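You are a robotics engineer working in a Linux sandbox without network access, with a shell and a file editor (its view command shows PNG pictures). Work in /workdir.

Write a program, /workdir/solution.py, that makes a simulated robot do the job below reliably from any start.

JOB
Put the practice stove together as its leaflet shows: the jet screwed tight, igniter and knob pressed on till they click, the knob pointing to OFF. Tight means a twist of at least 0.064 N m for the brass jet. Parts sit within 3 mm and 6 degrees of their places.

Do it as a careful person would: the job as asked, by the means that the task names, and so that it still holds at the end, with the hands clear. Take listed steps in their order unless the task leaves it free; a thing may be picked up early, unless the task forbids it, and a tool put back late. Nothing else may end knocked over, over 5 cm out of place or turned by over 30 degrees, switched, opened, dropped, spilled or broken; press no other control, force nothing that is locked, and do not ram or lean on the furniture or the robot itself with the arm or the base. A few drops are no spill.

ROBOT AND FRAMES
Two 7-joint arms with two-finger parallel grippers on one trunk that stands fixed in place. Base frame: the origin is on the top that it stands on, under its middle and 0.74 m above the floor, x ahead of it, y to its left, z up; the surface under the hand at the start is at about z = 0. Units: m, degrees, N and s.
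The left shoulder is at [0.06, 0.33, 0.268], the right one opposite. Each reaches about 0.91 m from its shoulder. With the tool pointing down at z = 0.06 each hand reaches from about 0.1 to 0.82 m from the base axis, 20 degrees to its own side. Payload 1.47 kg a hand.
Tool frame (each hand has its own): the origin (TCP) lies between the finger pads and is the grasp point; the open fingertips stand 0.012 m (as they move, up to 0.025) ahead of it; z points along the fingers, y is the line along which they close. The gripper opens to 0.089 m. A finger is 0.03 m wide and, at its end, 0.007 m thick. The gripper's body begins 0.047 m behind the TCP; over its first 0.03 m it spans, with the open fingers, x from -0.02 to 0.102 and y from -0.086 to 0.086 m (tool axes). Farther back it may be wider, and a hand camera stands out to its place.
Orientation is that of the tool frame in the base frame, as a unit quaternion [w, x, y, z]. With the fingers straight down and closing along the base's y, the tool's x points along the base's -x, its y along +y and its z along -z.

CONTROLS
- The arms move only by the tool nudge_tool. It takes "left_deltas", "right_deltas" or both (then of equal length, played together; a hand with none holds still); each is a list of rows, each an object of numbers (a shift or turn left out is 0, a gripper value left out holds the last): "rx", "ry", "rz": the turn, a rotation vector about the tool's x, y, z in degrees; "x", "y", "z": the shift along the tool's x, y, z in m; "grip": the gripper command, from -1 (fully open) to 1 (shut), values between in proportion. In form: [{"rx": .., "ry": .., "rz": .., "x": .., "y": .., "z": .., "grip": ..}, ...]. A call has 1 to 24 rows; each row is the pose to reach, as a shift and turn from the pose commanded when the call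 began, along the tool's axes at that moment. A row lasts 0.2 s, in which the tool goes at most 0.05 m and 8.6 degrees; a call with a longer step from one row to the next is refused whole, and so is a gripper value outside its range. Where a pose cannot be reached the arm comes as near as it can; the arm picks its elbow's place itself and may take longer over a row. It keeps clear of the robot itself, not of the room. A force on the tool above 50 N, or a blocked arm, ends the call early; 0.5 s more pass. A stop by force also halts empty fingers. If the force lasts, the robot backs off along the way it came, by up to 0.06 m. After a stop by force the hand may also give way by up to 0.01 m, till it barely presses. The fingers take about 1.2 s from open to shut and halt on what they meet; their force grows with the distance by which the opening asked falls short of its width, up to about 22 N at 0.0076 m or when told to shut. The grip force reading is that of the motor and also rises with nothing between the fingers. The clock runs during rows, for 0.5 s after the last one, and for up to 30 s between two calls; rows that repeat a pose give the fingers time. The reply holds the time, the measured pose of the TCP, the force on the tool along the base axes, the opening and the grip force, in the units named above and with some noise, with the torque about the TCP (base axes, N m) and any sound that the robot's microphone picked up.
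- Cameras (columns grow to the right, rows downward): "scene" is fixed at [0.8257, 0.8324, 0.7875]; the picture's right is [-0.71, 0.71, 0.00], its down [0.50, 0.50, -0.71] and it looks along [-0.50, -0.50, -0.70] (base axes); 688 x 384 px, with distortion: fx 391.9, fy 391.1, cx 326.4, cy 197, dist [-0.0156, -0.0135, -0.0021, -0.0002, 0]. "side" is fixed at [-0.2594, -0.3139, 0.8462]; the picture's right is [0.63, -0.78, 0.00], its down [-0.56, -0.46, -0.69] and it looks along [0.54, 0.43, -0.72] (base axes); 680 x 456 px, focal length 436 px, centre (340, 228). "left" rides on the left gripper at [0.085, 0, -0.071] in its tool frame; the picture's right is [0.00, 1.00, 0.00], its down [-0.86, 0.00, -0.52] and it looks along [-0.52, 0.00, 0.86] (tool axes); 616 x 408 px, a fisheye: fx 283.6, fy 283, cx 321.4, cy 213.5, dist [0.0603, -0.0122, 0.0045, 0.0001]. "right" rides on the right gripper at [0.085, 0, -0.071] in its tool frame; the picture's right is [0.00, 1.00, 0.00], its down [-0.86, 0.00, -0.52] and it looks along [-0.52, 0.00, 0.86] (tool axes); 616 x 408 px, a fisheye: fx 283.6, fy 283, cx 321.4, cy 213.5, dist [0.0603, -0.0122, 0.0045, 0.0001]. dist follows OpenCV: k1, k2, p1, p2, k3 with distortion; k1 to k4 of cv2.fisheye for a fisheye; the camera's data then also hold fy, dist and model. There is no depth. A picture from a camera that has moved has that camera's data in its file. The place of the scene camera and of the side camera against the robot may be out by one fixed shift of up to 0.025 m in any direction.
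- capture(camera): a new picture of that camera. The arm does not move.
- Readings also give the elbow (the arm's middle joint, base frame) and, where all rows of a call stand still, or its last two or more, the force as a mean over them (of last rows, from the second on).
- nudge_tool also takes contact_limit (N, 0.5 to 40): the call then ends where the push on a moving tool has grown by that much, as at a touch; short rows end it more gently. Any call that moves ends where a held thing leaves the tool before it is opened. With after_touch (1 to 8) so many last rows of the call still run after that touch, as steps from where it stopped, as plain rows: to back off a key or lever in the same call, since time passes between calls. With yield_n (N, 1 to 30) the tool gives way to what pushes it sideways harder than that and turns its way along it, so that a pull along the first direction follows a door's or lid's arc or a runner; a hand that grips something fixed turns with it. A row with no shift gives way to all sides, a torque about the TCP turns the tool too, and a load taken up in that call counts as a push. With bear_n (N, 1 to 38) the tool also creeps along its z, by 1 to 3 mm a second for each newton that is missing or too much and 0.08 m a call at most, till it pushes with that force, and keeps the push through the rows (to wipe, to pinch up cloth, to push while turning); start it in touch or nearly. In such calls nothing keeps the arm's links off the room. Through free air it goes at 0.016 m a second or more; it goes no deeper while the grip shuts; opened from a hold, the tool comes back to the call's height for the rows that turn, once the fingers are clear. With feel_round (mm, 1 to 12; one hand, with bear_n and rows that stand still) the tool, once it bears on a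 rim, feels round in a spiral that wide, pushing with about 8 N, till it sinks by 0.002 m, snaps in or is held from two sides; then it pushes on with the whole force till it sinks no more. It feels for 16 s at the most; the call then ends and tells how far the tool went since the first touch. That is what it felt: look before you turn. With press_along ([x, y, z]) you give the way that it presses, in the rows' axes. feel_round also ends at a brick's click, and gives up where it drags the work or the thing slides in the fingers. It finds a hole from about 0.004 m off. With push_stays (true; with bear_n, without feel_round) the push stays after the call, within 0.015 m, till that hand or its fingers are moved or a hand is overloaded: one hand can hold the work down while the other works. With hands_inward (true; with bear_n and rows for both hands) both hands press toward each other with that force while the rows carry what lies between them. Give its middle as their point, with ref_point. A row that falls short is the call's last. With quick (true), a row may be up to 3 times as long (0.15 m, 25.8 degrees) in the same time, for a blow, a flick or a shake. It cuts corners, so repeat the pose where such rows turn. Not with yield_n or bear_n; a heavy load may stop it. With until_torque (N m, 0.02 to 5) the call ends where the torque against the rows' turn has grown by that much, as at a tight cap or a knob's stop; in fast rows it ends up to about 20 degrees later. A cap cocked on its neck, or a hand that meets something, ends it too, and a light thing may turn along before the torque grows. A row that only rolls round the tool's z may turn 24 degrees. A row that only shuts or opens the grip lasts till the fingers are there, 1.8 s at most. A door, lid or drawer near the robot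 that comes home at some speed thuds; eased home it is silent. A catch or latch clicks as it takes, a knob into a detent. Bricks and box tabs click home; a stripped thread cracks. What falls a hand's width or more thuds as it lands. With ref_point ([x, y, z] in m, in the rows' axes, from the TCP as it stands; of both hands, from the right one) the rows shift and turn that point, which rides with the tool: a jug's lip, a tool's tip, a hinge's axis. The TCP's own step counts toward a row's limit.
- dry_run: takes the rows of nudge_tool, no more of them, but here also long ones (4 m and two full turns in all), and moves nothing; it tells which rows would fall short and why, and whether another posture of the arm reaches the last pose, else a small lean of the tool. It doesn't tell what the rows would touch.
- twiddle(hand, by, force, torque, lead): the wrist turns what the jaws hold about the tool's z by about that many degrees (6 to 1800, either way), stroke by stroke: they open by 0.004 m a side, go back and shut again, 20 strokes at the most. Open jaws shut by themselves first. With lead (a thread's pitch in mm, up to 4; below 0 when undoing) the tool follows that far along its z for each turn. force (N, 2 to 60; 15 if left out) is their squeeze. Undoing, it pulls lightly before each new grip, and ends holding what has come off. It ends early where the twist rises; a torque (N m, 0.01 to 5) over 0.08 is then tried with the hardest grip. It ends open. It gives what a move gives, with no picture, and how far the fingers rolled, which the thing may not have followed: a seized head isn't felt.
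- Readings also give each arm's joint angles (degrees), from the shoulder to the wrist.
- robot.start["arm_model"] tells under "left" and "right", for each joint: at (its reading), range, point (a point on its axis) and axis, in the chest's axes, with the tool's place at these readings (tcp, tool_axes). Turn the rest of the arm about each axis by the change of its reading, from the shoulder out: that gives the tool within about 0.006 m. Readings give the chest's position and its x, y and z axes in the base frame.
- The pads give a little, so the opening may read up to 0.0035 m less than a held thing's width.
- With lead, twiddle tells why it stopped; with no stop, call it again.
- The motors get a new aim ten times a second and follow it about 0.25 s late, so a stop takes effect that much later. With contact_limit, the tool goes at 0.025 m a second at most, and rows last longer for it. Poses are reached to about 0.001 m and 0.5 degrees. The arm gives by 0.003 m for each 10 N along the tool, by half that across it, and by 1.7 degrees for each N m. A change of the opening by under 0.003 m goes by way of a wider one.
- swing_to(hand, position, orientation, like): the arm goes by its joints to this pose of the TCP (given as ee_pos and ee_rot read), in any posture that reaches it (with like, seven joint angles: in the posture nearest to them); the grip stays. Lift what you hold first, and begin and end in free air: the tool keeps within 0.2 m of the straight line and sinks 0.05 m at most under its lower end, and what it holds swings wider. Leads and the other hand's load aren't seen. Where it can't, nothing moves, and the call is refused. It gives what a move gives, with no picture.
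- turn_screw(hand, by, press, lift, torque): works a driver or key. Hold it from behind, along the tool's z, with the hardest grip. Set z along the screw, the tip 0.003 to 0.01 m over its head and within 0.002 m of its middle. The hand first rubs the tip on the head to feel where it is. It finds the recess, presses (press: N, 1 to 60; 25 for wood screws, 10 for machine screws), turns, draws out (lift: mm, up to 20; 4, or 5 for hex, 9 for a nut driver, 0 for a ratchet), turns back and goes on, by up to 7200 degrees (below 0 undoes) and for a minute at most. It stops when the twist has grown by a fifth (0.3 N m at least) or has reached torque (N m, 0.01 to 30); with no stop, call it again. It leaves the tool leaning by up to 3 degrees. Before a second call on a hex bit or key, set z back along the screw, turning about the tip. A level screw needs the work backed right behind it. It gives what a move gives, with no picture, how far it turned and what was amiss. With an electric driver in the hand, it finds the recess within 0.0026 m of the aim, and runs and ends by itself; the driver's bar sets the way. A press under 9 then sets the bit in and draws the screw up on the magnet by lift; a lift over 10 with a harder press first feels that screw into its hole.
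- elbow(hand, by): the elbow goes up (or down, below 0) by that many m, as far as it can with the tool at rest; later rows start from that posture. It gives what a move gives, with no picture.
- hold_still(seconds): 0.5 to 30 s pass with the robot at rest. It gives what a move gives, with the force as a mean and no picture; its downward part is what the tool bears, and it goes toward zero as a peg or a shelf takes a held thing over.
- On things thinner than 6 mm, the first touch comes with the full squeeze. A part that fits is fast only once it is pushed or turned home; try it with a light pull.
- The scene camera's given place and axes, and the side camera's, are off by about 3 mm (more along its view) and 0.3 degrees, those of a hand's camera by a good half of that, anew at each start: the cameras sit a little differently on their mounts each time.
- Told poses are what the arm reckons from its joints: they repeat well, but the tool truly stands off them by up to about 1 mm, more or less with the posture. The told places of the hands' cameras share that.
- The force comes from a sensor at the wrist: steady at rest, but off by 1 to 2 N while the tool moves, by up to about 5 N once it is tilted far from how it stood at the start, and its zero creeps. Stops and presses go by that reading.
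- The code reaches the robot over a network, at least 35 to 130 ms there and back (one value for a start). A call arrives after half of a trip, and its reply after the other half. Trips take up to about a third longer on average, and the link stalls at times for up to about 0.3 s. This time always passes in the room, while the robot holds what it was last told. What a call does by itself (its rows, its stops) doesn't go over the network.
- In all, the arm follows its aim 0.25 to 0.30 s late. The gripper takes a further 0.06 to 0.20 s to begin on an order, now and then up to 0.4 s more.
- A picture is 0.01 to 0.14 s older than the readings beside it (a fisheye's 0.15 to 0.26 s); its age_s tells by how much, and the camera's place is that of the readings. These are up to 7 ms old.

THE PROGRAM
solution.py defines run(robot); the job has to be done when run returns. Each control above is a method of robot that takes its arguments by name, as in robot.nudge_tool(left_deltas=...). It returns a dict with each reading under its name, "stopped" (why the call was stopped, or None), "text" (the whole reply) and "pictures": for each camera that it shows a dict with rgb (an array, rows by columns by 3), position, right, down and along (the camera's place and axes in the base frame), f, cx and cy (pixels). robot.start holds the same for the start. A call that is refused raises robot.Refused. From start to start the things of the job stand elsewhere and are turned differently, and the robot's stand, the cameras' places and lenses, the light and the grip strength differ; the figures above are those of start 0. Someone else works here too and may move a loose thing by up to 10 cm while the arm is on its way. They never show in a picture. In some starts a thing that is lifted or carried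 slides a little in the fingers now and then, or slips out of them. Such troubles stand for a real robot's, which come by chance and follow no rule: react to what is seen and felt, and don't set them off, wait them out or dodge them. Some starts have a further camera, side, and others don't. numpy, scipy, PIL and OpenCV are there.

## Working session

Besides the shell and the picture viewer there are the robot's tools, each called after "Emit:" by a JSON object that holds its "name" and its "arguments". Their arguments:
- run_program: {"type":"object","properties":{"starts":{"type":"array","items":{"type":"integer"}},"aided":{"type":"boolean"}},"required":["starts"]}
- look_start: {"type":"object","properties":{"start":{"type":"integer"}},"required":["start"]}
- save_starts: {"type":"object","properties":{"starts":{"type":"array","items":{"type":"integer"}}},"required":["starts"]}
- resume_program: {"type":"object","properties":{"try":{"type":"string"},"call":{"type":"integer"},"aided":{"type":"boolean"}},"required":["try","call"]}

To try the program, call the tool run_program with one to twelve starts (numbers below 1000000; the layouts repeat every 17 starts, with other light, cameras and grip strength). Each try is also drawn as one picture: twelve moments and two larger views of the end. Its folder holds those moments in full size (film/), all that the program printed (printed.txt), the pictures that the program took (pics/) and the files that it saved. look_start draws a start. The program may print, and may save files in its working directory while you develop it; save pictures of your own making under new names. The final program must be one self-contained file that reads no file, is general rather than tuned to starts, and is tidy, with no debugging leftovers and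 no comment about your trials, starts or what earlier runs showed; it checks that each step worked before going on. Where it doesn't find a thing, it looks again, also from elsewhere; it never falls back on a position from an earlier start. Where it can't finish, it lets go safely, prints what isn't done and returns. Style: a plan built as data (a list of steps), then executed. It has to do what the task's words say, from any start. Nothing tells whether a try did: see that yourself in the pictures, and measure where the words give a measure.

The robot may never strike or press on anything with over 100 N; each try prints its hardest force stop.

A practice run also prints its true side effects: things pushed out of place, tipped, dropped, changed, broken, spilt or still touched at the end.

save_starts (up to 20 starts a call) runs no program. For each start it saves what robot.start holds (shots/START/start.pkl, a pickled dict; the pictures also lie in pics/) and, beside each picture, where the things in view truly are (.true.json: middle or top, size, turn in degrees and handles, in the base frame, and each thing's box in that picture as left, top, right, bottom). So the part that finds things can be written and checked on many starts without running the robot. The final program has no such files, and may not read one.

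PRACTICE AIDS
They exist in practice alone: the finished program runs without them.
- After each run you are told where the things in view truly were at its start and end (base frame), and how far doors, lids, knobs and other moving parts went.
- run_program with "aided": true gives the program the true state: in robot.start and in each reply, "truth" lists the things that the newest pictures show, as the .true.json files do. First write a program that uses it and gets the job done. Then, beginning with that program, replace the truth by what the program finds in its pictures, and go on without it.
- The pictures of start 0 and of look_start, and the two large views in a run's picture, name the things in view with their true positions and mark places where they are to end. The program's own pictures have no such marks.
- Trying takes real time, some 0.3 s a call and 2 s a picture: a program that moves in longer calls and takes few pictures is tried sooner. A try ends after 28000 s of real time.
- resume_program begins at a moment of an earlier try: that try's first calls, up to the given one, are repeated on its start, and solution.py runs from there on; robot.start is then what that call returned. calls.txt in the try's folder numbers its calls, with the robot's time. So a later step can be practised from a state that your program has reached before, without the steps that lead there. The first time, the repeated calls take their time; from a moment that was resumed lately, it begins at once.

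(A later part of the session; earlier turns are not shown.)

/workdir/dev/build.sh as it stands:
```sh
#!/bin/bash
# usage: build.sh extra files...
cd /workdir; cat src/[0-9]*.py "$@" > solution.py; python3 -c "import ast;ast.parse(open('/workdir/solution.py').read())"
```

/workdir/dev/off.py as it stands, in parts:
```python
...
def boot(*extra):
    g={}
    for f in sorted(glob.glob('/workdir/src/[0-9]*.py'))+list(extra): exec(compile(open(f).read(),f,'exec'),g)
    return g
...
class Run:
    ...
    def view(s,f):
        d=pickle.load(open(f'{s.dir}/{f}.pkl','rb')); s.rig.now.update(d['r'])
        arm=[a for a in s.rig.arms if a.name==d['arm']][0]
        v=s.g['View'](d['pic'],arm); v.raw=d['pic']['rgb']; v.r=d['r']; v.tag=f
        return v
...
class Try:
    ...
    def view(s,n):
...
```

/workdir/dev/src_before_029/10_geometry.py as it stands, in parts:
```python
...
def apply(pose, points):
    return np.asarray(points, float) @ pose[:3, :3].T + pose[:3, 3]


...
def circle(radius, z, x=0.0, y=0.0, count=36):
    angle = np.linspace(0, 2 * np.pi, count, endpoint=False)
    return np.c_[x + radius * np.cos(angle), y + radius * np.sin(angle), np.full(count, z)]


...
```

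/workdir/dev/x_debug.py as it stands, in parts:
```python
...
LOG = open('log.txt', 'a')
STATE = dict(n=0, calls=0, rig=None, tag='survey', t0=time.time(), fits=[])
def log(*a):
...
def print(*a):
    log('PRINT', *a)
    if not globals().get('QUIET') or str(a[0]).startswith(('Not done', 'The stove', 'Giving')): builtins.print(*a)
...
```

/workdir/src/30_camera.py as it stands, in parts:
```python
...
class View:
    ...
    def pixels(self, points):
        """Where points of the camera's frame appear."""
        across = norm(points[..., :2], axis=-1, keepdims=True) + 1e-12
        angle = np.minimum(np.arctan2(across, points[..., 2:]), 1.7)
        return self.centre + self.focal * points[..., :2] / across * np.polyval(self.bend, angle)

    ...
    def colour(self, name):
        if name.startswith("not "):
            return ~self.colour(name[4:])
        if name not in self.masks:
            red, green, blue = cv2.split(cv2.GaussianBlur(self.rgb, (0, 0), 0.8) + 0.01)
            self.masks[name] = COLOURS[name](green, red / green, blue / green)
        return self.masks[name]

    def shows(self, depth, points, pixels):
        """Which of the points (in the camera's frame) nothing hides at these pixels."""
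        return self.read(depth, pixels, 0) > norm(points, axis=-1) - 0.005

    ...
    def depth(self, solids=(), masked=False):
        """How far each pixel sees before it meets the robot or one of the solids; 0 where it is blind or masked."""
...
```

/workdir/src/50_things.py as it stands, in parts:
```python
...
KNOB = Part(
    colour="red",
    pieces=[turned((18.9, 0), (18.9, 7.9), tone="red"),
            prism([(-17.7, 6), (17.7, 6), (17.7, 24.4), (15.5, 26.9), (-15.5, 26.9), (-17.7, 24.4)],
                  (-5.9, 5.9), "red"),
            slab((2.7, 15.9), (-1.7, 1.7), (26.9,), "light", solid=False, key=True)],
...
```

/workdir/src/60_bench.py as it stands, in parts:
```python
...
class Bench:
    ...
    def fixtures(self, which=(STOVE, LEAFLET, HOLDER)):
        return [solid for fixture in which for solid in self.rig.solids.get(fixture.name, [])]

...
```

Emit:
{"name": "run_program", "arguments": {"starts": [84,85,86,87,88,89,90,91], "aided": false}}

```text
start 84: the program ran to its end; ended at 1037 s after 640 calls; force stops 0; side effects: none; picture: runs/029_start84/film.png
truly, at the start (base frame, m): drip ring middle [0.463, 0.41, 0.007], turned 79.0 degrees; burner cup middle [0.241, 0.251, 0.018], turned 18.0 degrees; brass flame ring middle [0.207, 0.438, 0.009], turned 59.0 degrees; flame ring cover middle [0.309, -0.41, 0.006], turned 88.0 degrees; brass crown middle [0.225, -0.272, 0.011], turned -163.0 degrees; crown cap middle [0.079, -0.14, 0.007], turned -147.0 degrees; pan prong middle [0.515, -0.258, 0.044], turned 171.0 degrees; pan prong middle [0.507, -0.308, 0.044], turned 171.0 degrees; pan prong middle [0.5, -0.357, 0.044], turned 171.0 degrees; pan prong middle [0.492, -0.406, 0.044], turned 171.0 degrees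; brass jet middle [0.166, -0.103, 0.008], turned 15.0 degrees; spark igniter middle [0.105, 0.014, 0.017], turned -71.0 degrees; stove knob middle [0.302, -0.287, 0.014], turned -171.0 degrees; stove leaflet middle [0.625, 0.002, 0.133], turned -88.0 degrees; practice stove middle [0.32, -0.026, 0.047], turned -90.0 degrees; prong holder middle [0.497, -0.331, 0.018], turned -99.0 degrees
truly, at the end (base frame, m): drip ring middle [0.32, 0.03, 0.077], turned 16.0 degrees; burner cup middle [0.327, 0.03, 0.088], turned -90.0 degrees; brass flame ring middle [0.319, 0.03, 0.097], turned -63.0 degrees; flame ring cover middle [0.319, 0.03, 0.106], turned 178.0 degrees; brass crown middle [0.32, 0.03, 0.11], turned -104.0 degrees; crown cap middle [0.32, 0.029, 0.122], turned -88.0 degrees; pan prong middle [0.377, 0.087, 0.106], turned 45.0 degrees; pan prong middle [0.263, 0.087, 0.107], turned 135.0 degrees; pan prong middle [0.377, -0.027, 0.106], turned -45.0 degrees; pan prong middle [0.263, -0.026, 0.106], turned -135.0 degrees; spark igniter middle [0.373, 0.03, 0.087], turned -99.0 degrees; stove knob middle [0.32, -0.12, 0.086], turned -90.0 degrees; prong holder middle [0.495, -0.331, 0.018], turned -99.0 degrees
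The stove is put together.

start 85: the program ran to its end; ended at 1329 s after 798 calls; force stops 0; side effects: none; picture: runs/029_start85/film.png
truly, at the start (base frame, m): drip ring middle [0.55, 0.65, 0.007], turned -21.0 degrees; burner cup middle [0.24, 0.412, 0.018], turned -177.0 degrees; brass flame ring middle [0.29, 0.647, 0.009], turned 143.0 degrees; flame ring cover middle [0.119, -0.126, 0.006], turned -128.0 degrees; brass crown middle [0.229, -0.073, 0.011], turned -16.0 degrees; crown cap middle [0.268, -0.251, 0.007], turned 71.0 degrees; pan prong middle [0.384, -0.058, 0.044], turned -178.0 degrees; pan prong middle [0.385, -0.108, 0.044], turned -178.0 degrees; pan prong middle [0.387, -0.158, 0.044], turned -178.0 degrees; pan prong middle [0.389, -0.208, 0.044], turned -178.0 degrees; brass jet middle [0.165, 0.201, 0.008], turned -98.0 degrees; spark igniter middle [0.221, 0.5, 0.017], turned 177.0 degrees; stove knob middle [0.115, 0.215, 0.014], turned 119.0 degrees; stove leaflet middle [0.577, 0.271, 0.133], turned -89.0 degrees; practice stove middle [0.32, 0.174, 0.047], turned -90.0 degrees; prong holder middle [0.38, -0.134, 0.018], turned -88.0 degrees
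truly, at the end (base frame, m): drip ring middle [0.55, 0.65, 0.007], turned -21.0 degrees; burner cup middle [0.24, 0.412, 0.018], turned -177.0 degrees; brass flame ring middle [0.29, 0.647, 0.009], turned 143.0 degrees; flame ring cover middle [0.119, -0.126, 0.006], turned -128.0 degrees; brass crown middle [0.229, -0.073, 0.011], turned -16.0 degrees; crown cap middle [0.268, -0.251, 0.007], turned 71.0 degrees; pan prong middle [0.384, -0.058, 0.044], turned -178.0 degrees; pan prong middle [0.385, -0.108, 0.044], turned -178.0 degrees; pan prong middle [0.387, -0.158, 0.044], turned -178.0 degrees; pan prong middle [0.389, -0.208, 0.044], turned -178.0 degrees; brass jet middle [0.159, 0.288, 0.008], turned -99.0 degrees; spark igniter middle [0.373, 0.23, 0.087], turned 150.0 degrees; stove knob middle [0.115, 0.215, 0.014], turned 119.0 degrees; practice stove middle [0.32, 0.174, 0.047], turned -90.0 degrees; stove leaflet middle [0.577, 0.271, 0.133], turned -89.0 degrees
jet: it is not where it was
jet: the fingers did not close on it
jet: neither hand can get at it as it seems to lie
jet: neither hand can get at it as it seems to lie
jet: the fingers did not close on it
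jet: neither hand can get at it as it seems to lie
jet: neither hand can get at it as it seems to lie
jet: neither hand can get at it as it seems to lie
jet: neither hand can get at it as it seems to lie
jet: neither hand can get at it as it seems to lie
jet: neither hand can get at it as it seems to lie
jet: neither hand can get at it as it seems to lie
jet: neither hand can get at it as it seems to lie
jet: neither hand can get at it as it seems to lie
jet: neither hand can get at it as it seems to lie
jet: neither hand can get at it as it seems to lie
jet: neither hand can get at it as it seems to lie
jet: neither hand can get at it as it seems to lie
jet: neither hand can get at it as it seems to lie
jet: neither hand can get at it as it seems to lie
jet: neither hand can get at it as it seems to lie
jet: neither hand can get at it as it seems to lie
jet: neither hand can get at it as it seems to lie
jet: neither hand can get at it as it seems to lie
jet: neither hand can get at it as it seems to lie
jet: neither hand can get at it as it seems to lie
jet: the fingers did not close on it
jet: neither hand can get at it as it seems to lie
jet: neither hand can get at it as it seems to lie
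jet: neither hand can get at it as it seems to lie
jet: neither hand can get at it as it seems to lie
jet: neither hand can get at it as it seems to lie
jet: neither hand can get at it as it seems to lie
jet: neither hand can get at it as it seems to lie
jet: neither hand can get at it as it seems to lie
jet: neither hand can get at it as it seems to lie
Giving up: the jet could not be put in place
Not done: jet, drip ring, burner cup, flame ring, flame ring cover, crown, crown cap, pan prong 1, pan prong 2, pan prong 3, pan prong 4, knob

start 86: the program ran to its end; ended at 1411 s after 895 calls; force stops 0; side effects: none; picture: runs/029_start86/film.png
truly, at the start (base frame, m): drip ring middle [0.431, 0.489, 0.007], turned -44.0 degrees; burner cup middle [0.207, 0.36, 0.018], turned 1.0 degrees; brass flame ring middle [0.124, 0.52, 0.009], turned -132.0 degrees; flame ring cover middle [0.167, -0.245, 0.006], turned -89.0 degrees; brass crown middle [0.023, -0.204, 0.011], turned 80.0 degrees; crown cap middle [0.135, -0.405, 0.007], turned 91.0 degrees; pan prong middle [0.42, -0.199, 0.044], turned 173.0 degrees; pan prong middle [0.414, -0.249, 0.044], turned 173.0 degrees; pan prong middle [0.408, -0.298, 0.044], turned 173.0 degrees; pan prong middle [0.403, -0.348, 0.044], turned 173.0 degrees; brass jet middle [-0.004, 0.238, 0.008], turned 53.0 degrees; spark igniter middle [0.35, 0.268, 0.017], turned 172.0 degrees; stove knob middle [0.286, -0.205, 0.014], turned -49.0 degrees; stove leaflet middle [0.504, 0.094, 0.133], turned -92.0 degrees; practice stove middle [0.22, 0.074, 0.047], turned -90.0 degrees; prong holder middle [0.405, -0.273, 0.018], turned -97.0 degrees
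truly, at the end (base frame, m): drip ring middle [0.22, 0.131, 0.077], turned -43.0 degrees; burner cup middle [0.227, 0.13, 0.088], turned -90.0 degrees; brass flame ring middle [0.22, 0.129, 0.097], turned 79.0 degrees; flame ring cover middle [0.22, 0.129, 0.106], turned 179.0 degrees; brass crown middle [0.22, 0.129, 0.11], turned 109.0 degrees; crown cap middle [0.221, 0.13, 0.128], turned -69.0 degrees; pan prong middle [0.164, 0.187, 0.106], turned 135.0 degrees; pan prong middle [0.276, 0.187, 0.106], turned 45.0 degrees; pan prong middle [0.277, 0.073, 0.106], turned -45.0 degrees; pan prong middle [0.164, 0.073, 0.106], turned -135.0 degrees; brass jet middle [0.22, 0.13, 0.078], turned -180.0 degrees; spark igniter middle [0.273, 0.13, 0.087], turned -159.0 degrees; stove knob middle [0.22, -0.02, 0.086], turned -90.0 degrees; prong holder middle [0.404, -0.273, 0.018], turned -97.0 degrees
burner cup: it is not where it was
crown: it slipped out of the fingers
crown cap: it slipped out of the fingers
crown cap: neither hand can get at it as it seems to lie
crown cap: neither hand can get at it as it seems to lie
crown cap: neither hand can get at it as it seems to lie
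The stove is put together.

start 87: the program ran to its end; ended at 1147 s after 727 calls; force stops 0; side effects: none; picture: runs/029_start87/film.png
truly, at the start (base frame, m): drip ring middle [0.56, 0.471, 0.007], turned 176.0 degrees; burner cup middle [0.276, 0.32, 0.018], turned 13.0 degrees; brass flame ring middle [0.332, 0.475, 0.009], turned -159.0 degrees; flame ring cover middle [0.323, -0.224, 0.006], turned -121.0 degrees; brass crown middle [0.333, -0.368, 0.011], turned 158.0 degrees; crown cap middle [0.379, -0.467, 0.007], turned 112.0 degrees; pan prong middle [0.478, -0.16, 0.044], turned 177.0 degrees; pan prong middle [0.475, -0.21, 0.044], turned 177.0 degrees; pan prong middle [0.472, -0.26, 0.044], turned 177.0 degrees; pan prong middle [0.469, -0.31, 0.044], turned 177.0 degrees; brass jet middle [0.13, 0.237, 0.008], turned -179.0 degrees; spark igniter middle [0.138, 0.399, 0.017], turned 167.0 degrees; stove knob middle [0.09, -0.231, 0.014], turned 113.0 degrees; practice stove middle [0.32, 0.074, 0.047], turned -90.0 degrees; stove leaflet middle [0.577, 0.1, 0.133], turned -89.0 degrees; prong holder middle [0.468, -0.234, 0.018], turned -93.0 degrees
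truly, at the end (base frame, m): drip ring middle [0.32, 0.13, 0.077], turned 179.0 degrees; burner cup middle [0.328, 0.13, 0.088], turned -90.0 degrees; brass flame ring middle [0.32, 0.13, 0.097], turned 81.0 degrees; flame ring cover middle [0.321, 0.13, 0.106], turned -61.0 degrees; brass crown middle [0.321, 0.129, 0.11], turned -141.0 degrees; crown cap middle [0.321, 0.13, 0.122], turned -98.0 degrees; pan prong middle [0.377, 0.187, 0.106], turned 45.0 degrees; pan prong middle [0.263, 0.186, 0.106], turned 135.0 degrees; pan prong middle [0.377, 0.073, 0.106], turned -45.0 degrees; pan prong middle [0.264, 0.073, 0.106], turned -135.0 degrees; brass jet middle [0.321, 0.13, 0.078], turned -119.0 degrees; spark igniter middle [0.374, 0.13, 0.087], turned 137.0 degrees; stove knob middle [0.322, -0.02, 0.086], turned -89.0 degrees; prong holder middle [0.467, -0.234, 0.018], turned -94.0 degrees
flame ring: it is not where it was
The stove is put together.

start 88: the program ran to its end; ended at 1080 s after 693 calls; force stops 0; side effects: none; picture: runs/029_start88/film.png
truly, at the start (base frame, m): drip ring middle [0.479, 0.491, 0.007], turned 105.0 degrees; burner cup middle [0.288, 0.356, 0.018], turned -28.0 degrees; brass flame ring middle [0.161, 0.531, 0.009], turned 155.0 degrees; flame ring cover middle [0.316, -0.237, 0.006], turned -1.0 degrees; brass crown middle [0.48, -0.078, 0.011], turned -76.0 degrees; crown cap middle [0.429, -0.431, 0.007], turned -51.0 degrees; pan prong middle [0.476, -0.17, 0.044], turned 180.0 degrees; pan prong middle [0.476, -0.22, 0.044], turned 180.0 degrees; pan prong middle [0.476, -0.27, 0.044], turned 180.0 degrees; pan prong middle [0.476, -0.32, 0.044], turned 180.0 degrees; brass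 jet middle [0.481, 0.124, 0.008], turned 38.0 degrees; spark igniter middle [0.443, 0.341, 0.017], turned 157.0 degrees; stove knob middle [0.193, -0.307, 0.014], turned -161.0 degrees; practice stove middle [0.32, 0.074, 0.047], turned -90.0 degrees; stove leaflet middle [0.629, 0.1, 0.133], turned -90.0 degrees; prong holder middle [0.47, -0.245, 0.018], turned -90.0 degrees
truly, at the end (base frame, m): drip ring middle [0.32, 0.13, 0.077], turned 103.0 degrees; burner cup middle [0.327, 0.13, 0.088], turned -89.0 degrees; brass flame ring middle [0.32, 0.13, 0.097], turned -174.0 degrees; flame ring cover middle [0.32, 0.13, 0.106], turned 60.0 degrees; brass crown middle [0.32, 0.13, 0.11], turned -46.0 degrees; crown cap middle [0.32, 0.13, 0.122], turned -50.0 degrees; pan prong middle [0.377, 0.187, 0.106], turned 45.0 degrees; pan prong middle [0.264, 0.187, 0.106], turned 135.0 degrees; pan prong middle [0.377, 0.073, 0.106], turned -45.0 degrees; pan prong middle [0.264, 0.073, 0.106], turned -135.0 degrees; brass jet middle [0.32, 0.13, 0.078], turned -60.0 degrees; spark igniter middle [0.373, 0.13, 0.087], turned 156.0 degrees; stove knob middle [0.32, -0.02, 0.086], turned -90.0 degrees; prong holder middle [0.468, -0.245, 0.018], turned -90.0 degrees
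jet: it is not where it was
The stove is put together.

start 89: the program ran to its end; ended at 1048 s after 693 calls; force stops 0; side effects: none; picture: runs/029_start89/film.png
truly, at the start (base frame, m): drip ring middle [0.488, 0.512, 0.007], turned 97.0 degrees; burner cup middle [0.306, 0.387, 0.018], turned -156.0 degrees; brass flame ring middle [0.169, 0.551, 0.009], turned 101.0 degrees; flame ring cover middle [0.297, -0.168, 0.006], turned 93.0 degrees; brass crown middle [0.227, -0.372, 0.011], turned 102.0 degrees; crown cap middle [0.147, 0.163, 0.007], turned -163.0 degrees; pan prong middle [0.55, -0.162, 0.044], turned 177.0 degrees; pan prong middle [0.547, -0.212, 0.044], turned 177.0 degrees; pan prong middle [0.544, -0.262, 0.044], turned 177.0 degrees; pan prong middle [0.541, -0.312, 0.044], turned 177.0 degrees; brass jet middle [0.138, 0.414, 0.008], turned -172.0 degrees; spark igniter middle [0.164, 0.271, 0.017], turned -160.0 degrees; stove knob middle [0.057, -0.126, 0.014], turned -40.0 degrees; practice stove middle [0.32, 0.075, 0.047], turned -90.0 degrees; stove leaflet middle [0.63, 0.104, 0.133], turned -91.0 degrees; prong holder middle [0.539, -0.237, 0.018], turned -93.0 degrees
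truly, at the end (base frame, m): drip ring middle [0.32, 0.13, 0.077], turned 97.0 degrees; burner cup middle [0.328, 0.13, 0.088], turned -90.0 degrees; brass flame ring middle [0.321, 0.13, 0.097], turned -48.0 degrees; flame ring cover middle [0.32, 0.13, 0.106], turned 63.0 degrees; brass crown middle [0.32, 0.13, 0.11], turned 105.0 degrees; crown cap middle [0.32, 0.13, 0.122], turned -162.0 degrees; pan prong middle [0.377, 0.187, 0.106], turned 45.0 degrees; pan prong middle [0.264, 0.187, 0.106], turned 135.0 degrees; pan prong middle [0.377, 0.073, 0.107], turned -45.0 degrees; pan prong middle [0.264, 0.073, 0.106], turned -135.0 degrees; brass jet middle [0.32, 0.13, 0.078], turned -119.0 degrees; spark igniter middle [0.373, 0.13, 0.087], turned -37.0 degrees; stove knob middle [0.32, -0.02, 0.086], turned -90.0 degrees
The stove is put together.

start 90: the program ran to its end; ended at 1735 s after 1044 calls; force stops 0; side effects: none; picture: runs/029_start90/film.png
truly, at the start (base frame, m): drip ring middle [0.398, 0.58, 0.007], turned -101.0 degrees; burner cup middle [0.32, 0.334, 0.018], turned 13.0 degrees; brass flame ring middle [0.143, 0.517, 0.009], turned 98.0 degrees; flame ring cover middle [0.196, -0.2, 0.006], turned -86.0 degrees; brass crown middle [0.485, -0.012, 0.011], turned 33.0 degrees; crown cap middle [0.376, -0.454, 0.007], turned -20.0 degrees; pan prong middle [0.476, -0.163, 0.044], turned -178.0 degrees; pan prong middle [0.478, -0.213, 0.044], turned -178.0 degrees; pan prong middle [0.48, -0.263, 0.044], turned -178.0 degrees; pan prong middle [0.482, -0.313, 0.044], turned -178.0 degrees; brass jet middle [0.096, 0.143, 0.008], turned -58.0 degrees; spark igniter middle [0.216, 0.321, 0.017],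 turned 129.0 degrees; stove knob middle [0.124, 0.012, 0.014], turned 99.0 degrees; practice stove middle [0.32, 0.074, 0.047], turned -90.0 degrees; stove leaflet middle [0.635, 0.126, 0.133], turned -89.0 degrees; prong holder middle [0.473, -0.238, 0.018], turned -88.0 degrees
truly, at the end (base frame, m): drip ring middle [0.32, 0.13, 0.077], turned -102.0 degrees; burner cup middle [0.327, 0.13, 0.088], turned -90.0 degrees; brass flame ring middle [0.32, 0.13, 0.097], turned 127.0 degrees; flame ring cover middle [0.32, 0.13, 0.106], turned -26.0 degrees; brass crown middle [0.32, 0.13, 0.11], turned 63.0 degrees; crown cap middle [0.321, 0.129, 0.122], turned 40.0 degrees; pan prong middle [0.377, 0.186, 0.106], turned 45.0 degrees; pan prong middle [0.263, 0.187, 0.106], turned 135.0 degrees; pan prong middle [0.377, 0.073, 0.107], turned -45.0 degrees; pan prong middle [0.263, 0.073, 0.106], turned -135.0 degrees; stove knob middle [0.301, -0.2, 0.014], turned 89.0 degrees; prong holder middle [0.47, -0.238, 0.018], turned -88.0 degrees
knob: it is not where it was
knob: it is not where it was
knob: it is not where it was
knob: it is not where it was
knob: it is not where it was
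knob: it is not where it was
knob: it is not where it was
knob: it is not where it was
knob: it is not where it was
knob: it is not where it was
knob: it is not where it was
knob: it is not where it was
knob: it is not where it was
knob: it is not where it was
knob: it is not where it was
knob: it is not where it was
knob: it is not where it was
knob: it is not where it was
knob: it is not where it was
knob: it is not where it was
Giving up: the knob could not be put in place
Not done: knob

start 91: the program ran to its end; ended at 1131 s after 722 calls; force stops 0; side effects: none; picture: runs/029_start91/film.png
truly, at the start (base frame, m): drip ring middle [0.447, 0.488, 0.007], turned -162.0 degrees; burner cup middle [0.27, 0.33, 0.018], turned 4.0 degrees; brass flame ring middle [0.186, 0.49, 0.009], turned 176.0 degrees; flame ring cover middle [0.352, -0.219, 0.006], turned 119.0 degrees; brass crown middle [0.097, -0.149, 0.011], turned 90.0 degrees; crown cap middle [0.187, -0.22, 0.007], turned 148.0 degrees; pan prong middle [0.488, -0.155, 0.044], turned -175.0 degrees; pan prong middle [0.493, -0.204, 0.044], turned -175.0 degrees; pan prong middle [0.497, -0.254, 0.044], turned -175.0 degrees; pan prong middle [0.501, -0.304, 0.044], turned -175.0 degrees; brass jet middle [0.471, 0.143, 0.008], turned 39.0 degrees; spark igniter middle [0.34, 0.328, 0.017], turned 177.0 degrees; stove knob middle [0.184, -0.143, 0.014], turned 178.0 degrees; prong holder middle [0.489, -0.23, 0.018], turned -85.0 degrees; practice stove middle [0.32, 0.074, 0.047], turned -90.0 degrees; stove leaflet middle [0.63, 0.105, 0.133], turned -90.0 degrees
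truly, at the end (base frame, m): drip ring middle [0.32, 0.13, 0.077], turned 106.0 degrees; burner cup middle [0.328, 0.13, 0.088], turned -90.0 degrees; brass flame ring middle [0.32, 0.129, 0.097], turned 64.0 degrees; flame ring cover middle [0.321, 0.13, 0.106], turned 149.0 degrees; brass crown middle [0.32, 0.13, 0.11], turned -180.0 degrees; crown cap middle [0.32, 0.129, 0.122], turned 178.0 degrees; pan prong middle [0.376, 0.187, 0.106], turned 45.0 degrees; pan prong middle [0.263, 0.187, 0.107], turned 135.0 degrees; pan prong middle [0.377, 0.073, 0.106], turned -45.0 degrees; pan prong middle [0.263, 0.073, 0.107], turned -135.0 degrees; brass jet middle [0.32, 0.13, 0.078], turned 1.0 degrees; spark igniter middle [0.373, 0.13, 0.087], turned -144.0 degrees; stove knob middle [0.32, -0.02, 0.086], turned -90.0 degrees; prong holder middle [0.487, -0.23, 0.018], turned -85.0 degrees
drip ring: it is not where it was
flame ring: it slipped out of the fingers
The stove is put together.
```

View /workdir/runs/029_start85/film.png

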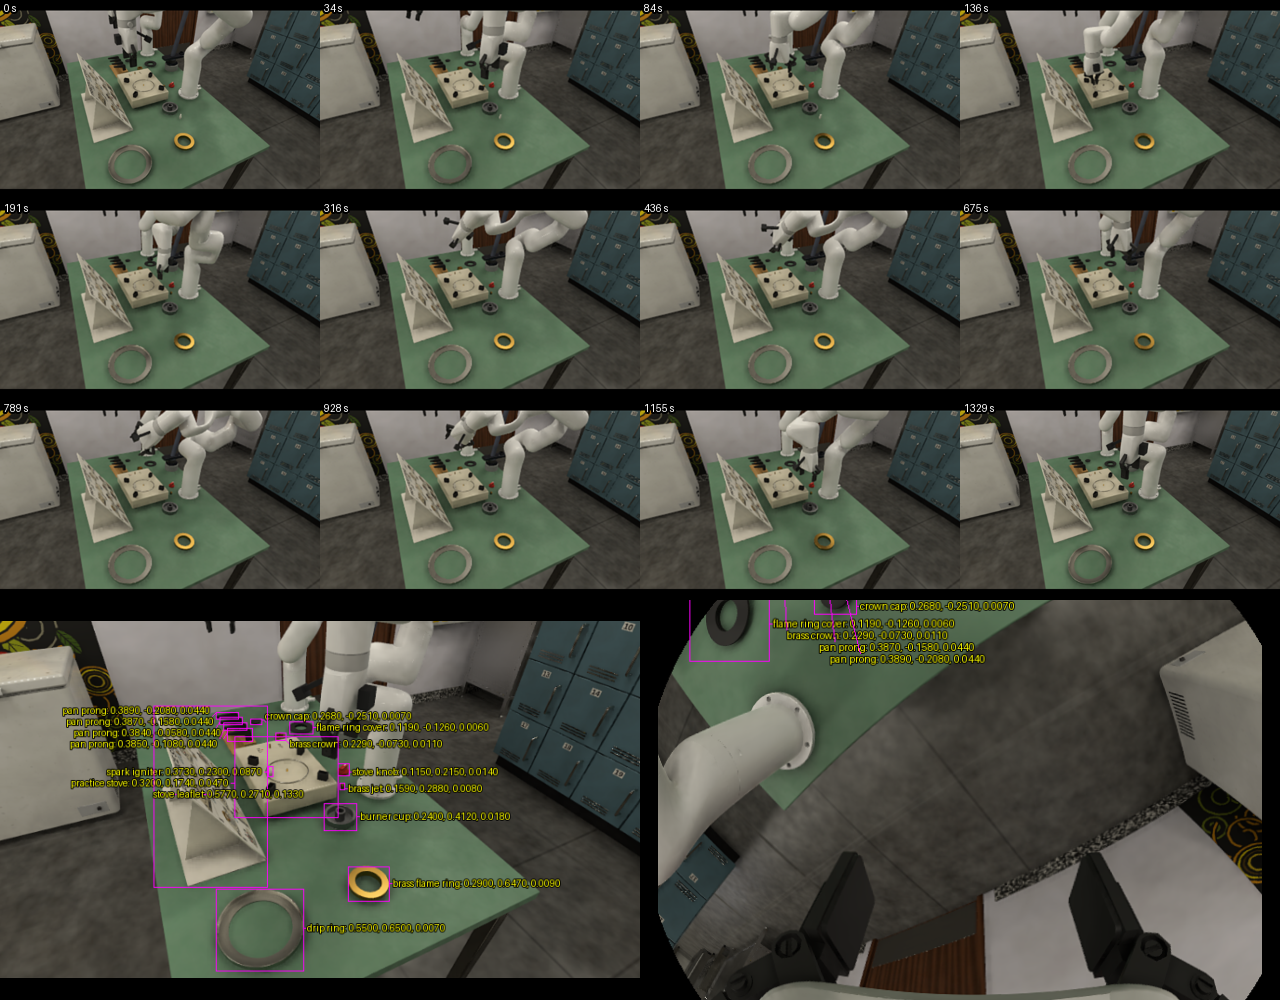

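```bash
cd /workdir/runs; for s in 85 86 90; do ls 029_start$s; ls 029_start$s/pics | wc -l; done; ls 029_start90/pics | tail -8; tail -25 029_start90/calls.txt | cut -c1-200; cat 029_start90/pics/$(ls 029_start90/pics | grep json | tail -1) | head -c 1500
```

```text
calls.txt
film
film.png
pics
printed.txt
solution.py
274
calls.txt
film
film.png
pics
printed.txt
solution.py
302
calls.txt
film
film.png
pics
printed.txt
solution.py
364
985_left.json
985_left.png
993_right.json
993_right.png
996_right.json
996_right.png
999_right.json
999_right.png
1020 1692.9 s swing_to
1021 1694.5 s swing_to
1022 1696.0 s swing_to
1023 1697.4 s swing_to
1024 1698.4 s hold_still
1025 1698.5 s capture
1026 1701.1 s swing_to
1027 1702.2 s hold_still
1028 1702.2 s capture
1029 1707.1 s swing_to
1030 1708.2 s hold_still
1031 1708.2 s capture
1032 1712.8 s swing_to
1033 1715.1 s swing_to
1034 1716.6 s swing_to
1035 1718.8 s swing_to
1036 1721.1 s swing_to
1037 1721.9 s nudge_tool
1038 1725.1 s nudge_tool
1039 1726.2 s hold_still
1040 1726.2 s capture
1041 1728.2 s nudge_tool
1042 1730.5 s swing_to
1043 1732.7 s swing_to
1044 1734.9 s swing_to
{"position": [0.3651, -0.2757, 0.1777], "right": [-0.7649, -0.6441, 0.0002], "down": [-0.5514, 0.6549, 0.5168], "along": [-0.333, 0.3951, -0.8561], "f": 283.6, "cx": 321.4, "cy": 213.5, "fy": 283.0, "dist": [0.0603, -0.0122, 0.0045, 0.0001], "model": "fisheye", "age_s": 0.174}
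```

```bash
cd /workdir; dev/build.sh dev/x_debug.py; sed -i 's/^STATE = dict(n=0/QUIET = True\nSTATE = dict(n=0/' solution.py; grep -n "^QUIET" solution.py
```

```text
1997:QUIET = True
```

Emit:
{"name": "run_program", "arguments": {"starts": [85,86,90], "aided": true}}

```text
start 85: the program ran to its end; ended at 1123 s after 705 calls; force stops 0; side effects: none; picture: runs/030_start85/film.png
truly, at the start (base frame, m): drip ring middle [0.55, 0.65, 0.007], turned -21.0 degrees; burner cup middle [0.24, 0.412, 0.018], turned -177.0 degrees; brass flame ring middle [0.29, 0.647, 0.009], turned 143.0 degrees; flame ring cover middle [0.119, -0.126, 0.006], turned -128.0 degrees; brass crown middle [0.229, -0.073, 0.011], turned -16.0 degrees; crown cap middle [0.268, -0.251, 0.007], turned 71.0 degrees; pan prong middle [0.384, -0.058, 0.044], turned -178.0 degrees; pan prong middle [0.385, -0.108, 0.044], turned -178.0 degrees; pan prong middle [0.387, -0.158, 0.044], turned -178.0 degrees; pan prong middle [0.389, -0.208, 0.044], turned -178.0 degrees; brass jet middle [0.165, 0.201, 0.008], turned -98.0 degrees; spark igniter middle [0.221, 0.5, 0.017], turned 177.0 degrees; stove knob middle [0.115, 0.215, 0.014], turned 119.0 degrees; stove leaflet middle [0.577, 0.271, 0.133], turned -89.0 degrees; practice stove middle [0.32, 0.174, 0.047], turned -90.0 degrees; prong holder middle [0.38, -0.134, 0.018], turned -88.0 degrees
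truly, at the end (base frame, m): drip ring middle [0.32, 0.23, 0.077], turned -52.0 degrees; burner cup middle [0.328, 0.23, 0.088], turned -90.0 degrees; brass flame ring middle [0.321, 0.23, 0.097], turned 24.0 degrees; flame ring cover middle [0.32, 0.23, 0.106], turned -128.0 degrees; brass crown middle [0.32, 0.23, 0.11], turned -15.0 degrees; crown cap middle [0.321, 0.229, 0.122], turned 71.0 degrees; pan prong middle [0.377, 0.286, 0.106], turned 45.0 degrees; pan prong middle [0.263, 0.287, 0.106], turned 135.0 degrees; pan prong middle [0.376, 0.173, 0.106], turned -45.0 degrees; pan prong middle [0.263, 0.174, 0.106], turned -135.0 degrees; spark igniter middle [0.373, 0.23, 0.087], turned 148.0 degrees; stove knob middle [0.32, 0.08, 0.086], turned -90.0 degrees; practice stove middle [0.32, 0.174, 0.047], turned -90.0 degrees; stove leaflet middle [0.577, 0.271, 0.133], turned -89.0 degrees
The stove is put together.

start 86: the program ran to its end; ended at 1279 s after 808 calls; force stops 0; side effects: none; picture: runs/030_start86/film.png
truly, at the start (base frame, m): drip ring middle [0.431, 0.489, 0.007], turned -44.0 degrees; burner cup middle [0.207, 0.36, 0.018], turned 1.0 degrees; brass flame ring middle [0.124, 0.52, 0.009], turned -132.0 degrees; flame ring cover middle [0.167, -0.245, 0.006], turned -89.0 degrees; brass crown middle [0.023, -0.204, 0.011], turned 80.0 degrees; crown cap middle [0.135, -0.405, 0.007], turned 91.0 degrees; pan prong middle [0.42, -0.199, 0.044], turned 173.0 degrees; pan prong middle [0.414, -0.249, 0.044], turned 173.0 degrees; pan prong middle [0.408, -0.298, 0.044], turned 173.0 degrees; pan prong middle [0.403, -0.348, 0.044], turned 173.0 degrees; brass jet middle [-0.004, 0.238, 0.008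], turned 53.0 degrees; spark igniter middle [0.35, 0.268, 0.017], turned 172.0 degrees; stove knob middle [0.286, -0.205, 0.014], turned -49.0 degrees; stove leaflet middle [0.504, 0.094, 0.133], turned -92.0 degrees; practice stove middle [0.22, 0.074, 0.047], turned -90.0 degrees; prong holder middle [0.405, -0.273, 0.018], turned -97.0 degrees
truly, at the end (base frame, m): drip ring middle [0.22, 0.131, 0.077], turned -46.0 degrees; burner cup middle [0.227, 0.129, 0.088], turned -90.0 degrees; brass flame ring middle [0.219, 0.13, 0.097], turned 79.0 degrees; flame ring cover middle [0.22, 0.13, 0.106], turned -180.0 degrees; brass crown middle [0.22, 0.13, 0.11], turned -21.0 degrees; crown cap middle [0.22, 0.129, 0.122], turned -115.0 degrees; pan prong middle [0.163, 0.187, 0.106], turned 135.0 degrees; pan prong middle [0.277, 0.186, 0.106], turned 45.0 degrees; pan prong middle [0.164, 0.073, 0.106], turned -135.0 degrees; pan prong middle [0.277, 0.073, 0.106], turned -45.0 degrees; brass jet middle [0.22, 0.13, 0.078], turned -171.0 degrees; spark igniter middle [0.273, 0.13, 0.087], turned -159.0 degrees; stove knob middle [0.22, -0.02, 0.086], turned -89.0 degrees; prong holder middle [0.403, -0.273, 0.018], turned -97.0 degrees
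The stove is put together.

start 90: the program ran to its end; ended at 1813 s after 1083 calls; force stops 0; side effects: none; picture: runs/030_start90/film.png
truly, at the start (base frame, m): drip ring middle [0.398, 0.58, 0.007], turned -101.0 degrees; burner cup middle [0.32, 0.334, 0.018], turned 13.0 degrees; brass flame ring middle [0.143, 0.517, 0.009], turned 98.0 degrees; flame ring cover middle [0.196, -0.2, 0.006], turned -86.0 degrees; brass crown middle [0.485, -0.012, 0.011], turned 33.0 degrees; crown cap middle [0.376, -0.454, 0.007], turned -20.0 degrees; pan prong middle [0.476, -0.163, 0.044], turned -178.0 degrees; pan prong middle [0.478, -0.213, 0.044], turned -178.0 degrees; pan prong middle [0.48, -0.263, 0.044], turned -178.0 degrees; pan prong middle [0.482, -0.313, 0.044], turned -178.0 degrees; brass jet middle [0.096, 0.143, 0.008], turned -58.0 degrees; spark igniter middle [0.216, 0.321, 0.017], turned 129.0 degrees; stove knob middle [0.124, 0.012, 0.014], turned 99.0 degrees; practice stove middle [0.32, 0.074, 0.047], turned -90.0 degrees; stove leaflet middle [0.635, 0.126, 0.133], turned -89.0 degrees; prong holder middle [0.473, -0.238, 0.018], turned -88.0 degrees
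truly, at the end (base frame, m): drip ring middle [0.32, 0.13, 0.077], turned -105.0 degrees; burner cup middle [0.327, 0.13, 0.088], turned -90.0 degrees; brass flame ring middle [0.321, 0.131, 0.097], turned 127.0 degrees; flame ring cover middle [0.32, 0.13, 0.106], turned -27.0 degrees; brass crown middle [0.32, 0.13, 0.11], turned 63.0 degrees; crown cap middle [0.32, 0.129, 0.122], turned 40.0 degrees; pan prong middle [0.377, 0.186, 0.106], turned 45.0 degrees; pan prong middle [0.263, 0.187, 0.107], turned 135.0 degrees; pan prong middle [0.377, 0.074, 0.106], turned -45.0 degrees; pan prong middle [0.263, 0.073, 0.106], turned -135.0 degrees; stove knob middle [0.3, -0.2, 0.014], turned 89.0 degrees; prong holder middle [0.471, -0.237, 0.018], turned -88.0 degrees
Giving up: the knob could not be put in place
Not done: knob
```

```bash
cd /workdir/runs; echo 90; sed -n '/===== knob/,$p' 030_start90/log.txt | cut -c1-230 | head -32; echo; echo 85; sed -n '/===== jet/,/===== drip/p' 030_start85/log.txt | cut -c1-230 | head -40; echo; echo 86; sed -n '/===== crown cap/,/===== pan prong 1/p' 030_start86/log.txt | cut -c1-230 | head -40
```

```text
90
[580 943s] ===== knob real 1088
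[592 962s]   guesses 104 0.07 ['0.99t', '0.99t', '0.99t', '0.99t', '0.99t'] | truth-est [-2.2  0.2  6.3] tilt 0 vs 121.5
[592 962s]  RECOGNISE 104_knob_close_in 3 [126.   13.   13.4] True 0.27/297 max 0.81 | truth-est [ 0.2 -0.8  0.6] tilt 0 vs 0.0
[592 962s]  plan left spot [ 300. -200.    0.] from [123.8  12.8   0. ] q [ 79. -13.   0. 157.   0.  36. 118.] [ 66.  32.   0. 100.   0.  48.  96.] lean 0 w 38 reach 0 tool tilt 0 goal tilt 0
[599 975s]  refine 107_knob_pick True 0.74/158 | truth-est [ 0.1 -0.9  0.6] tilt 0 vs 0.0
[604 981s]  grip 108_knob_pick 0.73/120 max 0.73 open 37.7 moved [ 0.3 -0.4 -0. ] [-0.  -1.6 -0.1] | truth-est [-0.2 -0.5 -0.4] tilt 0 vs 1.6
[613 989s]  grip 109_knob_bring 0.74/123 max 0.74 open 37.7 moved [-0.2  0.2 -0.1] [ 0.1 -0.1 -0.1] | truth-est [ 0.1 -0.2 -0.2] tilt 0 vs 1.8
[617 996s]     nudge_tool {'contact_limit': 3} stopped in row 10 (left hand): the force on the tool changed by as much as was asked; the  []
[632 1020s]   guesses 110 0.07 ['1.00t', '0.99t', '0.99t', '0.99t', '0.99t'] | truth-est [-1.8  0.9  6.8] tilt 0 vs 127.8
[632 1020s]  RECOGNISE 110_knob_close_in 3 [ 300.  -200.    13.4] True 0.32/316 max 0.79 | truth-est [-0.4  0.4  0.6] tilt 0 vs 0.0
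[632 1020s]  plan left seat from [ 300.4 -200.4    0. ] q [  66.   29.    0.   99.    0.   52. -115.] [ 53.  -1.   0. 131.   0.  51.  53.] lean 0 w 13 reach 0 tool tilt 0 goal tilt 0
[642 1039s]  refine 113_knob_pick False 0.89/109 | truth-est [-0.2 -0.2  0.6] tilt 0 vs 0.0
[642 1039s] PRINT knob: it is not where it was
[656 1062s]   guesses 114 0.07 ['1.00t', '1.00t', '0.99t', '0.99t', '0.99t'] | truth-est [1.3 0.1 6. ] tilt 0 vs 134.2
[656 1062s]  RECOGNISE 114_knob_close_in 3 [ 300.2 -199.8   13.4] True 0.30/311 max 0.80 | truth-est [-0.7  0.3  0.6] tilt 0 vs 0.0
[656 1062s]  plan left seat from [ 300.7 -200.3    0. ] q [  66.   29.    0.   99.    0.   52. -115.] [ 53.  -1.   0. 131.   0.  51.  53.] lean 0 w 13 reach 0 tool tilt 0 goal tilt 0
[665 1081s]  refine 117_knob_pick False 0.91/112 | truth-est [-0.1 -0.4  0.6] tilt 0 vs 0.0
[665 1081s] PRINT knob: it is not where it was
[679 1105s]   guesses 118 0.07 ['0.99t', '0.99t', '0.99t', '0.99t', '0.99t'] | truth-est [-2.4 -0.2  6.6] tilt 0 vs 121.4
[679 1105s]  RECOGNISE 118_knob_close_in 3 [ 300.1 -199.6   13.4] True 0.27/328 max 0.78 | truth-est [-0.5  0.4  0.6] tilt 0 vs 0.0
[679 1105s]  plan left seat from [ 300.5 -200.4    0. ] q [  66.   29.    0.   99.    0.   52. -115.] [ 53.  -1.   0. 131.   0.  51.  53.] lean 0 w 13 reach 0 tool tilt 0 goal tilt 0
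[688 1123s]  refine 121_knob_pick False 0.93/111 | truth-est [-0.  -0.2  0.6] tilt 0 vs 0.0
[688 1123s] PRINT knob: it is not where it was
[702 1145s]   guesses 122 0.07 ['0.99t', '0.99t', '0.99t', '0.99t', '0.99t'] | truth-est [-3.6 -0.9  5.6] tilt 0 vs 126.5
[702 1145s]  RECOGNISE 122_knob_close_in 3 [ 300.  -199.8   13.4] True 0.30/323 max 0.79 | truth-est [-0.6  0.3  0.6] tilt 0 vs 0.0
[702 1145s]  plan left seat from [ 300.6 -200.3    0. ] q [  66.   29.    0.   99.    0.   52. -115.] [ 53.  -1.   0. 131.   0.  51.  53.] lean 0 w 13 reach 0 tool tilt 0 goal tilt 0
[711 1162s]  refine 125_knob_pick False 0.96/107 | truth-est [ 0.2 -0.4  0.6] tilt 0 vs 0.0
[711 1162s] PRINT knob: it is not where it was
[725 1182s]   guesses 126 0.07 ['1.00t', '0.99t', '0.99t', '0.99t', '0.99t'] | truth-est [1.5 0.2 6.1] tilt 0 vs 157.9
[725 1182s]  RECOGNISE 126_knob_close_in 3 [ 299.8 -199.6   13.4] True 0.24/321 max 0.81 | truth-est [-0.5  0.3  0.6] tilt 0 vs 0.0
[725 1182s]  plan left seat from [ 300.5 -200.3    0. ] q [  66.   29.    0.   99.    0.   52. -115.] [ 53.  -1.   0. 131.   0.  51.  53.] lean 0 w 13 reach 0 tool tilt 0 goal tilt 0
[734 1201s]  refine 129_knob_pick False 0.96/110 | truth-est [-0.1 -0.5  0.6] tilt 0 vs 0.0

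85
[96 148s] ===== jet real 202
[96 148s]  plan left spot [300. 520.   0.] from [165. 199.   0.] q [ 80. -12.   0. 159. 158. -40. -52.] [-22.   6.   0. 140. 152. -31. -88.] lean 15 w 14 reach 0 tool tilt 15 goal tilt 0
[105 162s]  refine 021_jet_pick True 0.77/56 max 0.79 | truth-est [0.9 0.2 0. ] tilt 0 vs 0.0
[105 162s]  plan left spot [390. 520.   0.] from [164.1 200.8   0. ] q [127. -36. -55. 163. 139. -48.  99.] [-49.  25.  25. 114. 165. -44.  15.] lean 0 w 14 reach 0 tool tilt 0 goal tilt 0
[112 176s]  refine 022_jet_pick True 0.86/74 max 0.86 | truth-est [0.6 0.1 0. ] tilt 0 vs 0.0
[117 181s]  grip 023_jet_pick 0.95/44 max 0.96 open 14.0 moved [-0.1  0.4 -0.1] [ 0.  -0.2  0. ] | truth-est [ 0.7 -0.3 -0.2] tilt 0 vs 0.3
[134 201s]  grip 024_jet_bring 0.95/44 max 0.96 open 14.0 moved [-0.1  0.  -0. ] [-0.   0.1 -0. ] | truth-est [ 0.8 -0.4 -0.6] tilt 0 vs 0.2
[138 207s]     nudge_tool {'contact_limit': 3} stopped in row 8 (left hand): the force on the tool changed by as much as was asked; the c []
[154 227s]   guesses 025 0.06 ['1.00t', '1.00t', '1.00t', '1.00t', '1.00t'] | truth-est [ 0.5  0.7 -4.1] tilt 0 vs 41.0
[154 227s]  RECOGNISE 025_jet_close_in 3 [390. 520.   8.] True 0.44/174 max 0.75 | truth-est [0.7 0.5 0. ] tilt 0 vs 0.0
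[154 227s]  plan left seat from [390.3 520.5   0. ] q [-30.  -3.   0. 146.  -0.  37.  59.] [ 21. -33.   0. 161.  -0.  51.  51.] lean 0 w 14 reach 0 tool tilt 0 goal tilt 0
[160 239s]  refine 028_jet_pick True 0.61/74 max 0.61 | truth-est [0.8 0.2 0. ] tilt 0 vs 0.0
[165 244s]  grip 029_jet_pick 0.68/44 max 0.68 open 14.0 moved [-0.1 -0.4 -0.2] [ 0.  -0.1 -0. ] | truth-est [ 0.3 -0.   0.2] tilt 1 vs 0.1
[172 252s]  grip 030_jet_bring 0.80/44 max 0.80 open 14.0 moved [-0.3 -0.4 -0.4] [-0.  -0.6 -0. ] | truth-est [ 0.1 -0.4 -0.7] tilt 1 vs 1.3
[172 252s]  stove 0.85/131 [319.4 230.1] 0.17
[176 258s]     nudge_tool {'contact_limit': 3} stopped in row 8 (left hand): the force on the tool changed by as much as was asked; the c []
[176 258s]  insert True [0.2 0.  3.5]
[181 303s]     twiddle {}  ['fingers rolled: 720.0']
[182 338s]     twiddle {} the twist at the wrist rose to the torque asked for ['fingers rolled: 354.0']
[184 341s] ===== drip ring real 462

86
[521 872s] ===== crown cap real 1033
[521 872s]  plan right spot [ 270. -470.    0.] from [ 135. -404.    0.] q [-37. -35.   0. 172.  -4.  74.  -5.] [-33.   0.   0. 144.  -1.  65.  -2.] lean 30 w 43 reach 0 tool tilt 30 goal tilt 0
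[527 885s]  refine 080_crown-cap_pick True 0.98/89 | truth-est [ 1.2 -0.7  0.5] tilt 0 vs 0.0
[527 885s]  plan right spot [ 270. -470.    0.] from [ 133.8 -404.3    0. ] q [-37. -36.   0. 172.  -4.  74.  -5.] [-33.   0.   0. 144.  -1.  65.  -2.] lean 30 w 43 reach 0 tool tilt 30 goal tilt 0
[532 895s]  refine 081_crown-cap_pick True 0.42/99 | truth-est [ 1.2 -0.7  0.5] tilt 0 vs 0.0
[537 901s]  grip 082_crown-cap_pick 0.99/75 max 0.99 open 42.5 moved [-0.9  0.  -0.8] [-0.2 -2.9  0. ] | truth-est [ 1.8 -1.9 -1.2] tilt 0 vs 2.9
[542 905s]  grip 083_crown-cap_bring 0.86/76 max 0.86 open 42.5 moved [-0.3 -0.1 -0. ] [ 0.  -0.2 -0. ] | truth-est [ 2.1 -1.8 -0.4] tilt 0 vs 3.1
[546 911s]     nudge_tool {'contact_limit': 3} stopped in row 8 (right hand): the force on the tool changed by as much as was asked; the  []
[559 929s]   guesses 084 0.07 ['1.00f', '0.98t', '0.95t', '0.94t', '0.94t'] | truth-est [-0.1 -1.3  0.5] tilt 0 vs 0.0
[559 929s]  RECOGNISE 084_crown-cap_close_in 3 [ 270.  -470.     6.5] True 0.99/234 max 0.99 | truth-est [ 0.4 -0.8 -0.4] tilt 0 vs 0.2
[559 929s]  plan right seat from [ 271.6 -471.2    0.9] q [-34. -30.   0. 170.   0.  40.  90.] [ 71.   6.   0. 117.  -0.  57.  41.] lean 0 w 43 reach 0 tool tilt 0 goal tilt 0
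[565 939s]  refine 087_crown-cap_pick True 0.87/114 | truth-est [ 0.5 -0.7 -0.4] tilt 0 vs 0.2
[570 945s]  grip 088_crown-cap_pick 1.00/78 max 1.00 open 42.5 moved [-0.1 -0.2  0.1] [-0.1 -0.2 -0. ] | truth-est [ 0.6  0.  -0.5] tilt 0 vs 0.4
[580 956s]  grip 089_crown-cap_bring 0.97/67 max 0.97 open 42.5 moved [0.2 0.7 0.1] [ 0.  -0.2 -0. ] | truth-est [-0.5  0.2 -0.4] tilt 0 vs 0.6
[580 956s]  stove 0.86/125 [220.1 129. ] -0.25
[584 962s]     nudge_tool {'contact_limit': 3} stopped in row 8 (right hand): the force on the tool changed by as much as was asked; the  []
[584 962s]  insert True [-0.   0.2  0.4]
[593 974s]  stove 0.87/276 [219.8 129. ] -0.27
[593 974s]  SITS True 0.58/167 key 0.50 [ 0.3  0.3 -0.5] tilt 0.9 yaw -0.0 | truth-est [ 0.2 -0.   0.5] tilt 0 vs 0.0
[593 974s] ===== pan prong 1 real 1125
```

```bash
cd /workdir/dev; grep -h PRINT ../runs/030_start8[56]/log.txt; cat > u1.py <<'EOF'
from off import *
import cv2
g=boot(); globals().update(g); np.set_printoptions(precision=2,suppress=True,linewidth=200)
t=Try(g,'030_start90'); ims=[]
for n in (107,113,114):
    v=t.view(n); P=t.bench.poses['knob']; px=v.pixels(apply(inv(v.pose),apply(P,KNOB.core)))
    c=np.array([v.rgb[int(round(y)),int(round(x))] for x,y in px]); d=v.depth(t.bench.fixtures())
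    print(n,v.arm.name,v.arm.balance,np.median(v.raw.reshape(-1,3),0)); print(c[:,1],c[:,0]/c[:,1],v.shows(d,apply(inv(v.pose),apply(P,KNOB.core)),px).astype(int),sep='\n')
    im=np.ascontiguousarray(v.raw[:,:,::-1]).copy(); m=v.colour('red'); im2=im.copy(); im2[m]=(255,0,255)
    for x,y in px: cv2.circle(im2,(int(x),int(y)),1,(0,255,255),-1)
    ims.append(np.vstack([im,im2]))
cv2.imwrite('/workdir/v/a.png',np.hstack(ims))
EOF
OMP_NUM_THREADS=1 python3 u1.py
```

```text
[620 1000s] PRINT knob: the fingers did not get down to it
[705 1123s] PRINT The stove is put together.
[429 743s] PRINT crown: it slipped out of the fingers
[808 1279s] PRINT The stove is put together.
107 left [0.01 0.01 0.01] [67. 81. 69.]
[0.1  0.28 0.26 0.17 0.2  0.2  0.11 0.11 0.11 0.27 0.47 0.3  0.2  0.21]
[4.59 3.23 3.55 4.38 3.55 3.55 6.67 7.05 6.48 2.94 2.51 3.27 4.23 4.05]
[1 1 1 1 1 1 1 1 1 1 1 1 1 1]
113 left [0.01 0.01 0.01] [ 89. 107.  88.]
[0.2  0.89 0.69 0.72 0.94 1.54 0.18 0.72 0.75 0.83 0.94 0.91 0.91 0.91]
[3.88 1.32 1.45 1.3  1.17 1.   3.89 1.34 1.36 1.36 1.39 1.46 1.36 1.39]
[1 1 1 1 1 1 1 0 0 1 1 1 1 1]
114 right [0.01 0.01 0.01] [103. 125. 102.]
[0.23 0.59 0.4  0.39 0.45 0.36 0.35 0.43 0.41 0.42 0.44 0.4  0.54 0.4 ]
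[3.89 2.72 3.69 3.82 3.25 3.08 3.47 3.24 3.4  3.1  3.36 3.79 2.9  3.75]
[1 1 1 1 1 1 1 1 1 1 1 1 1 1]
```

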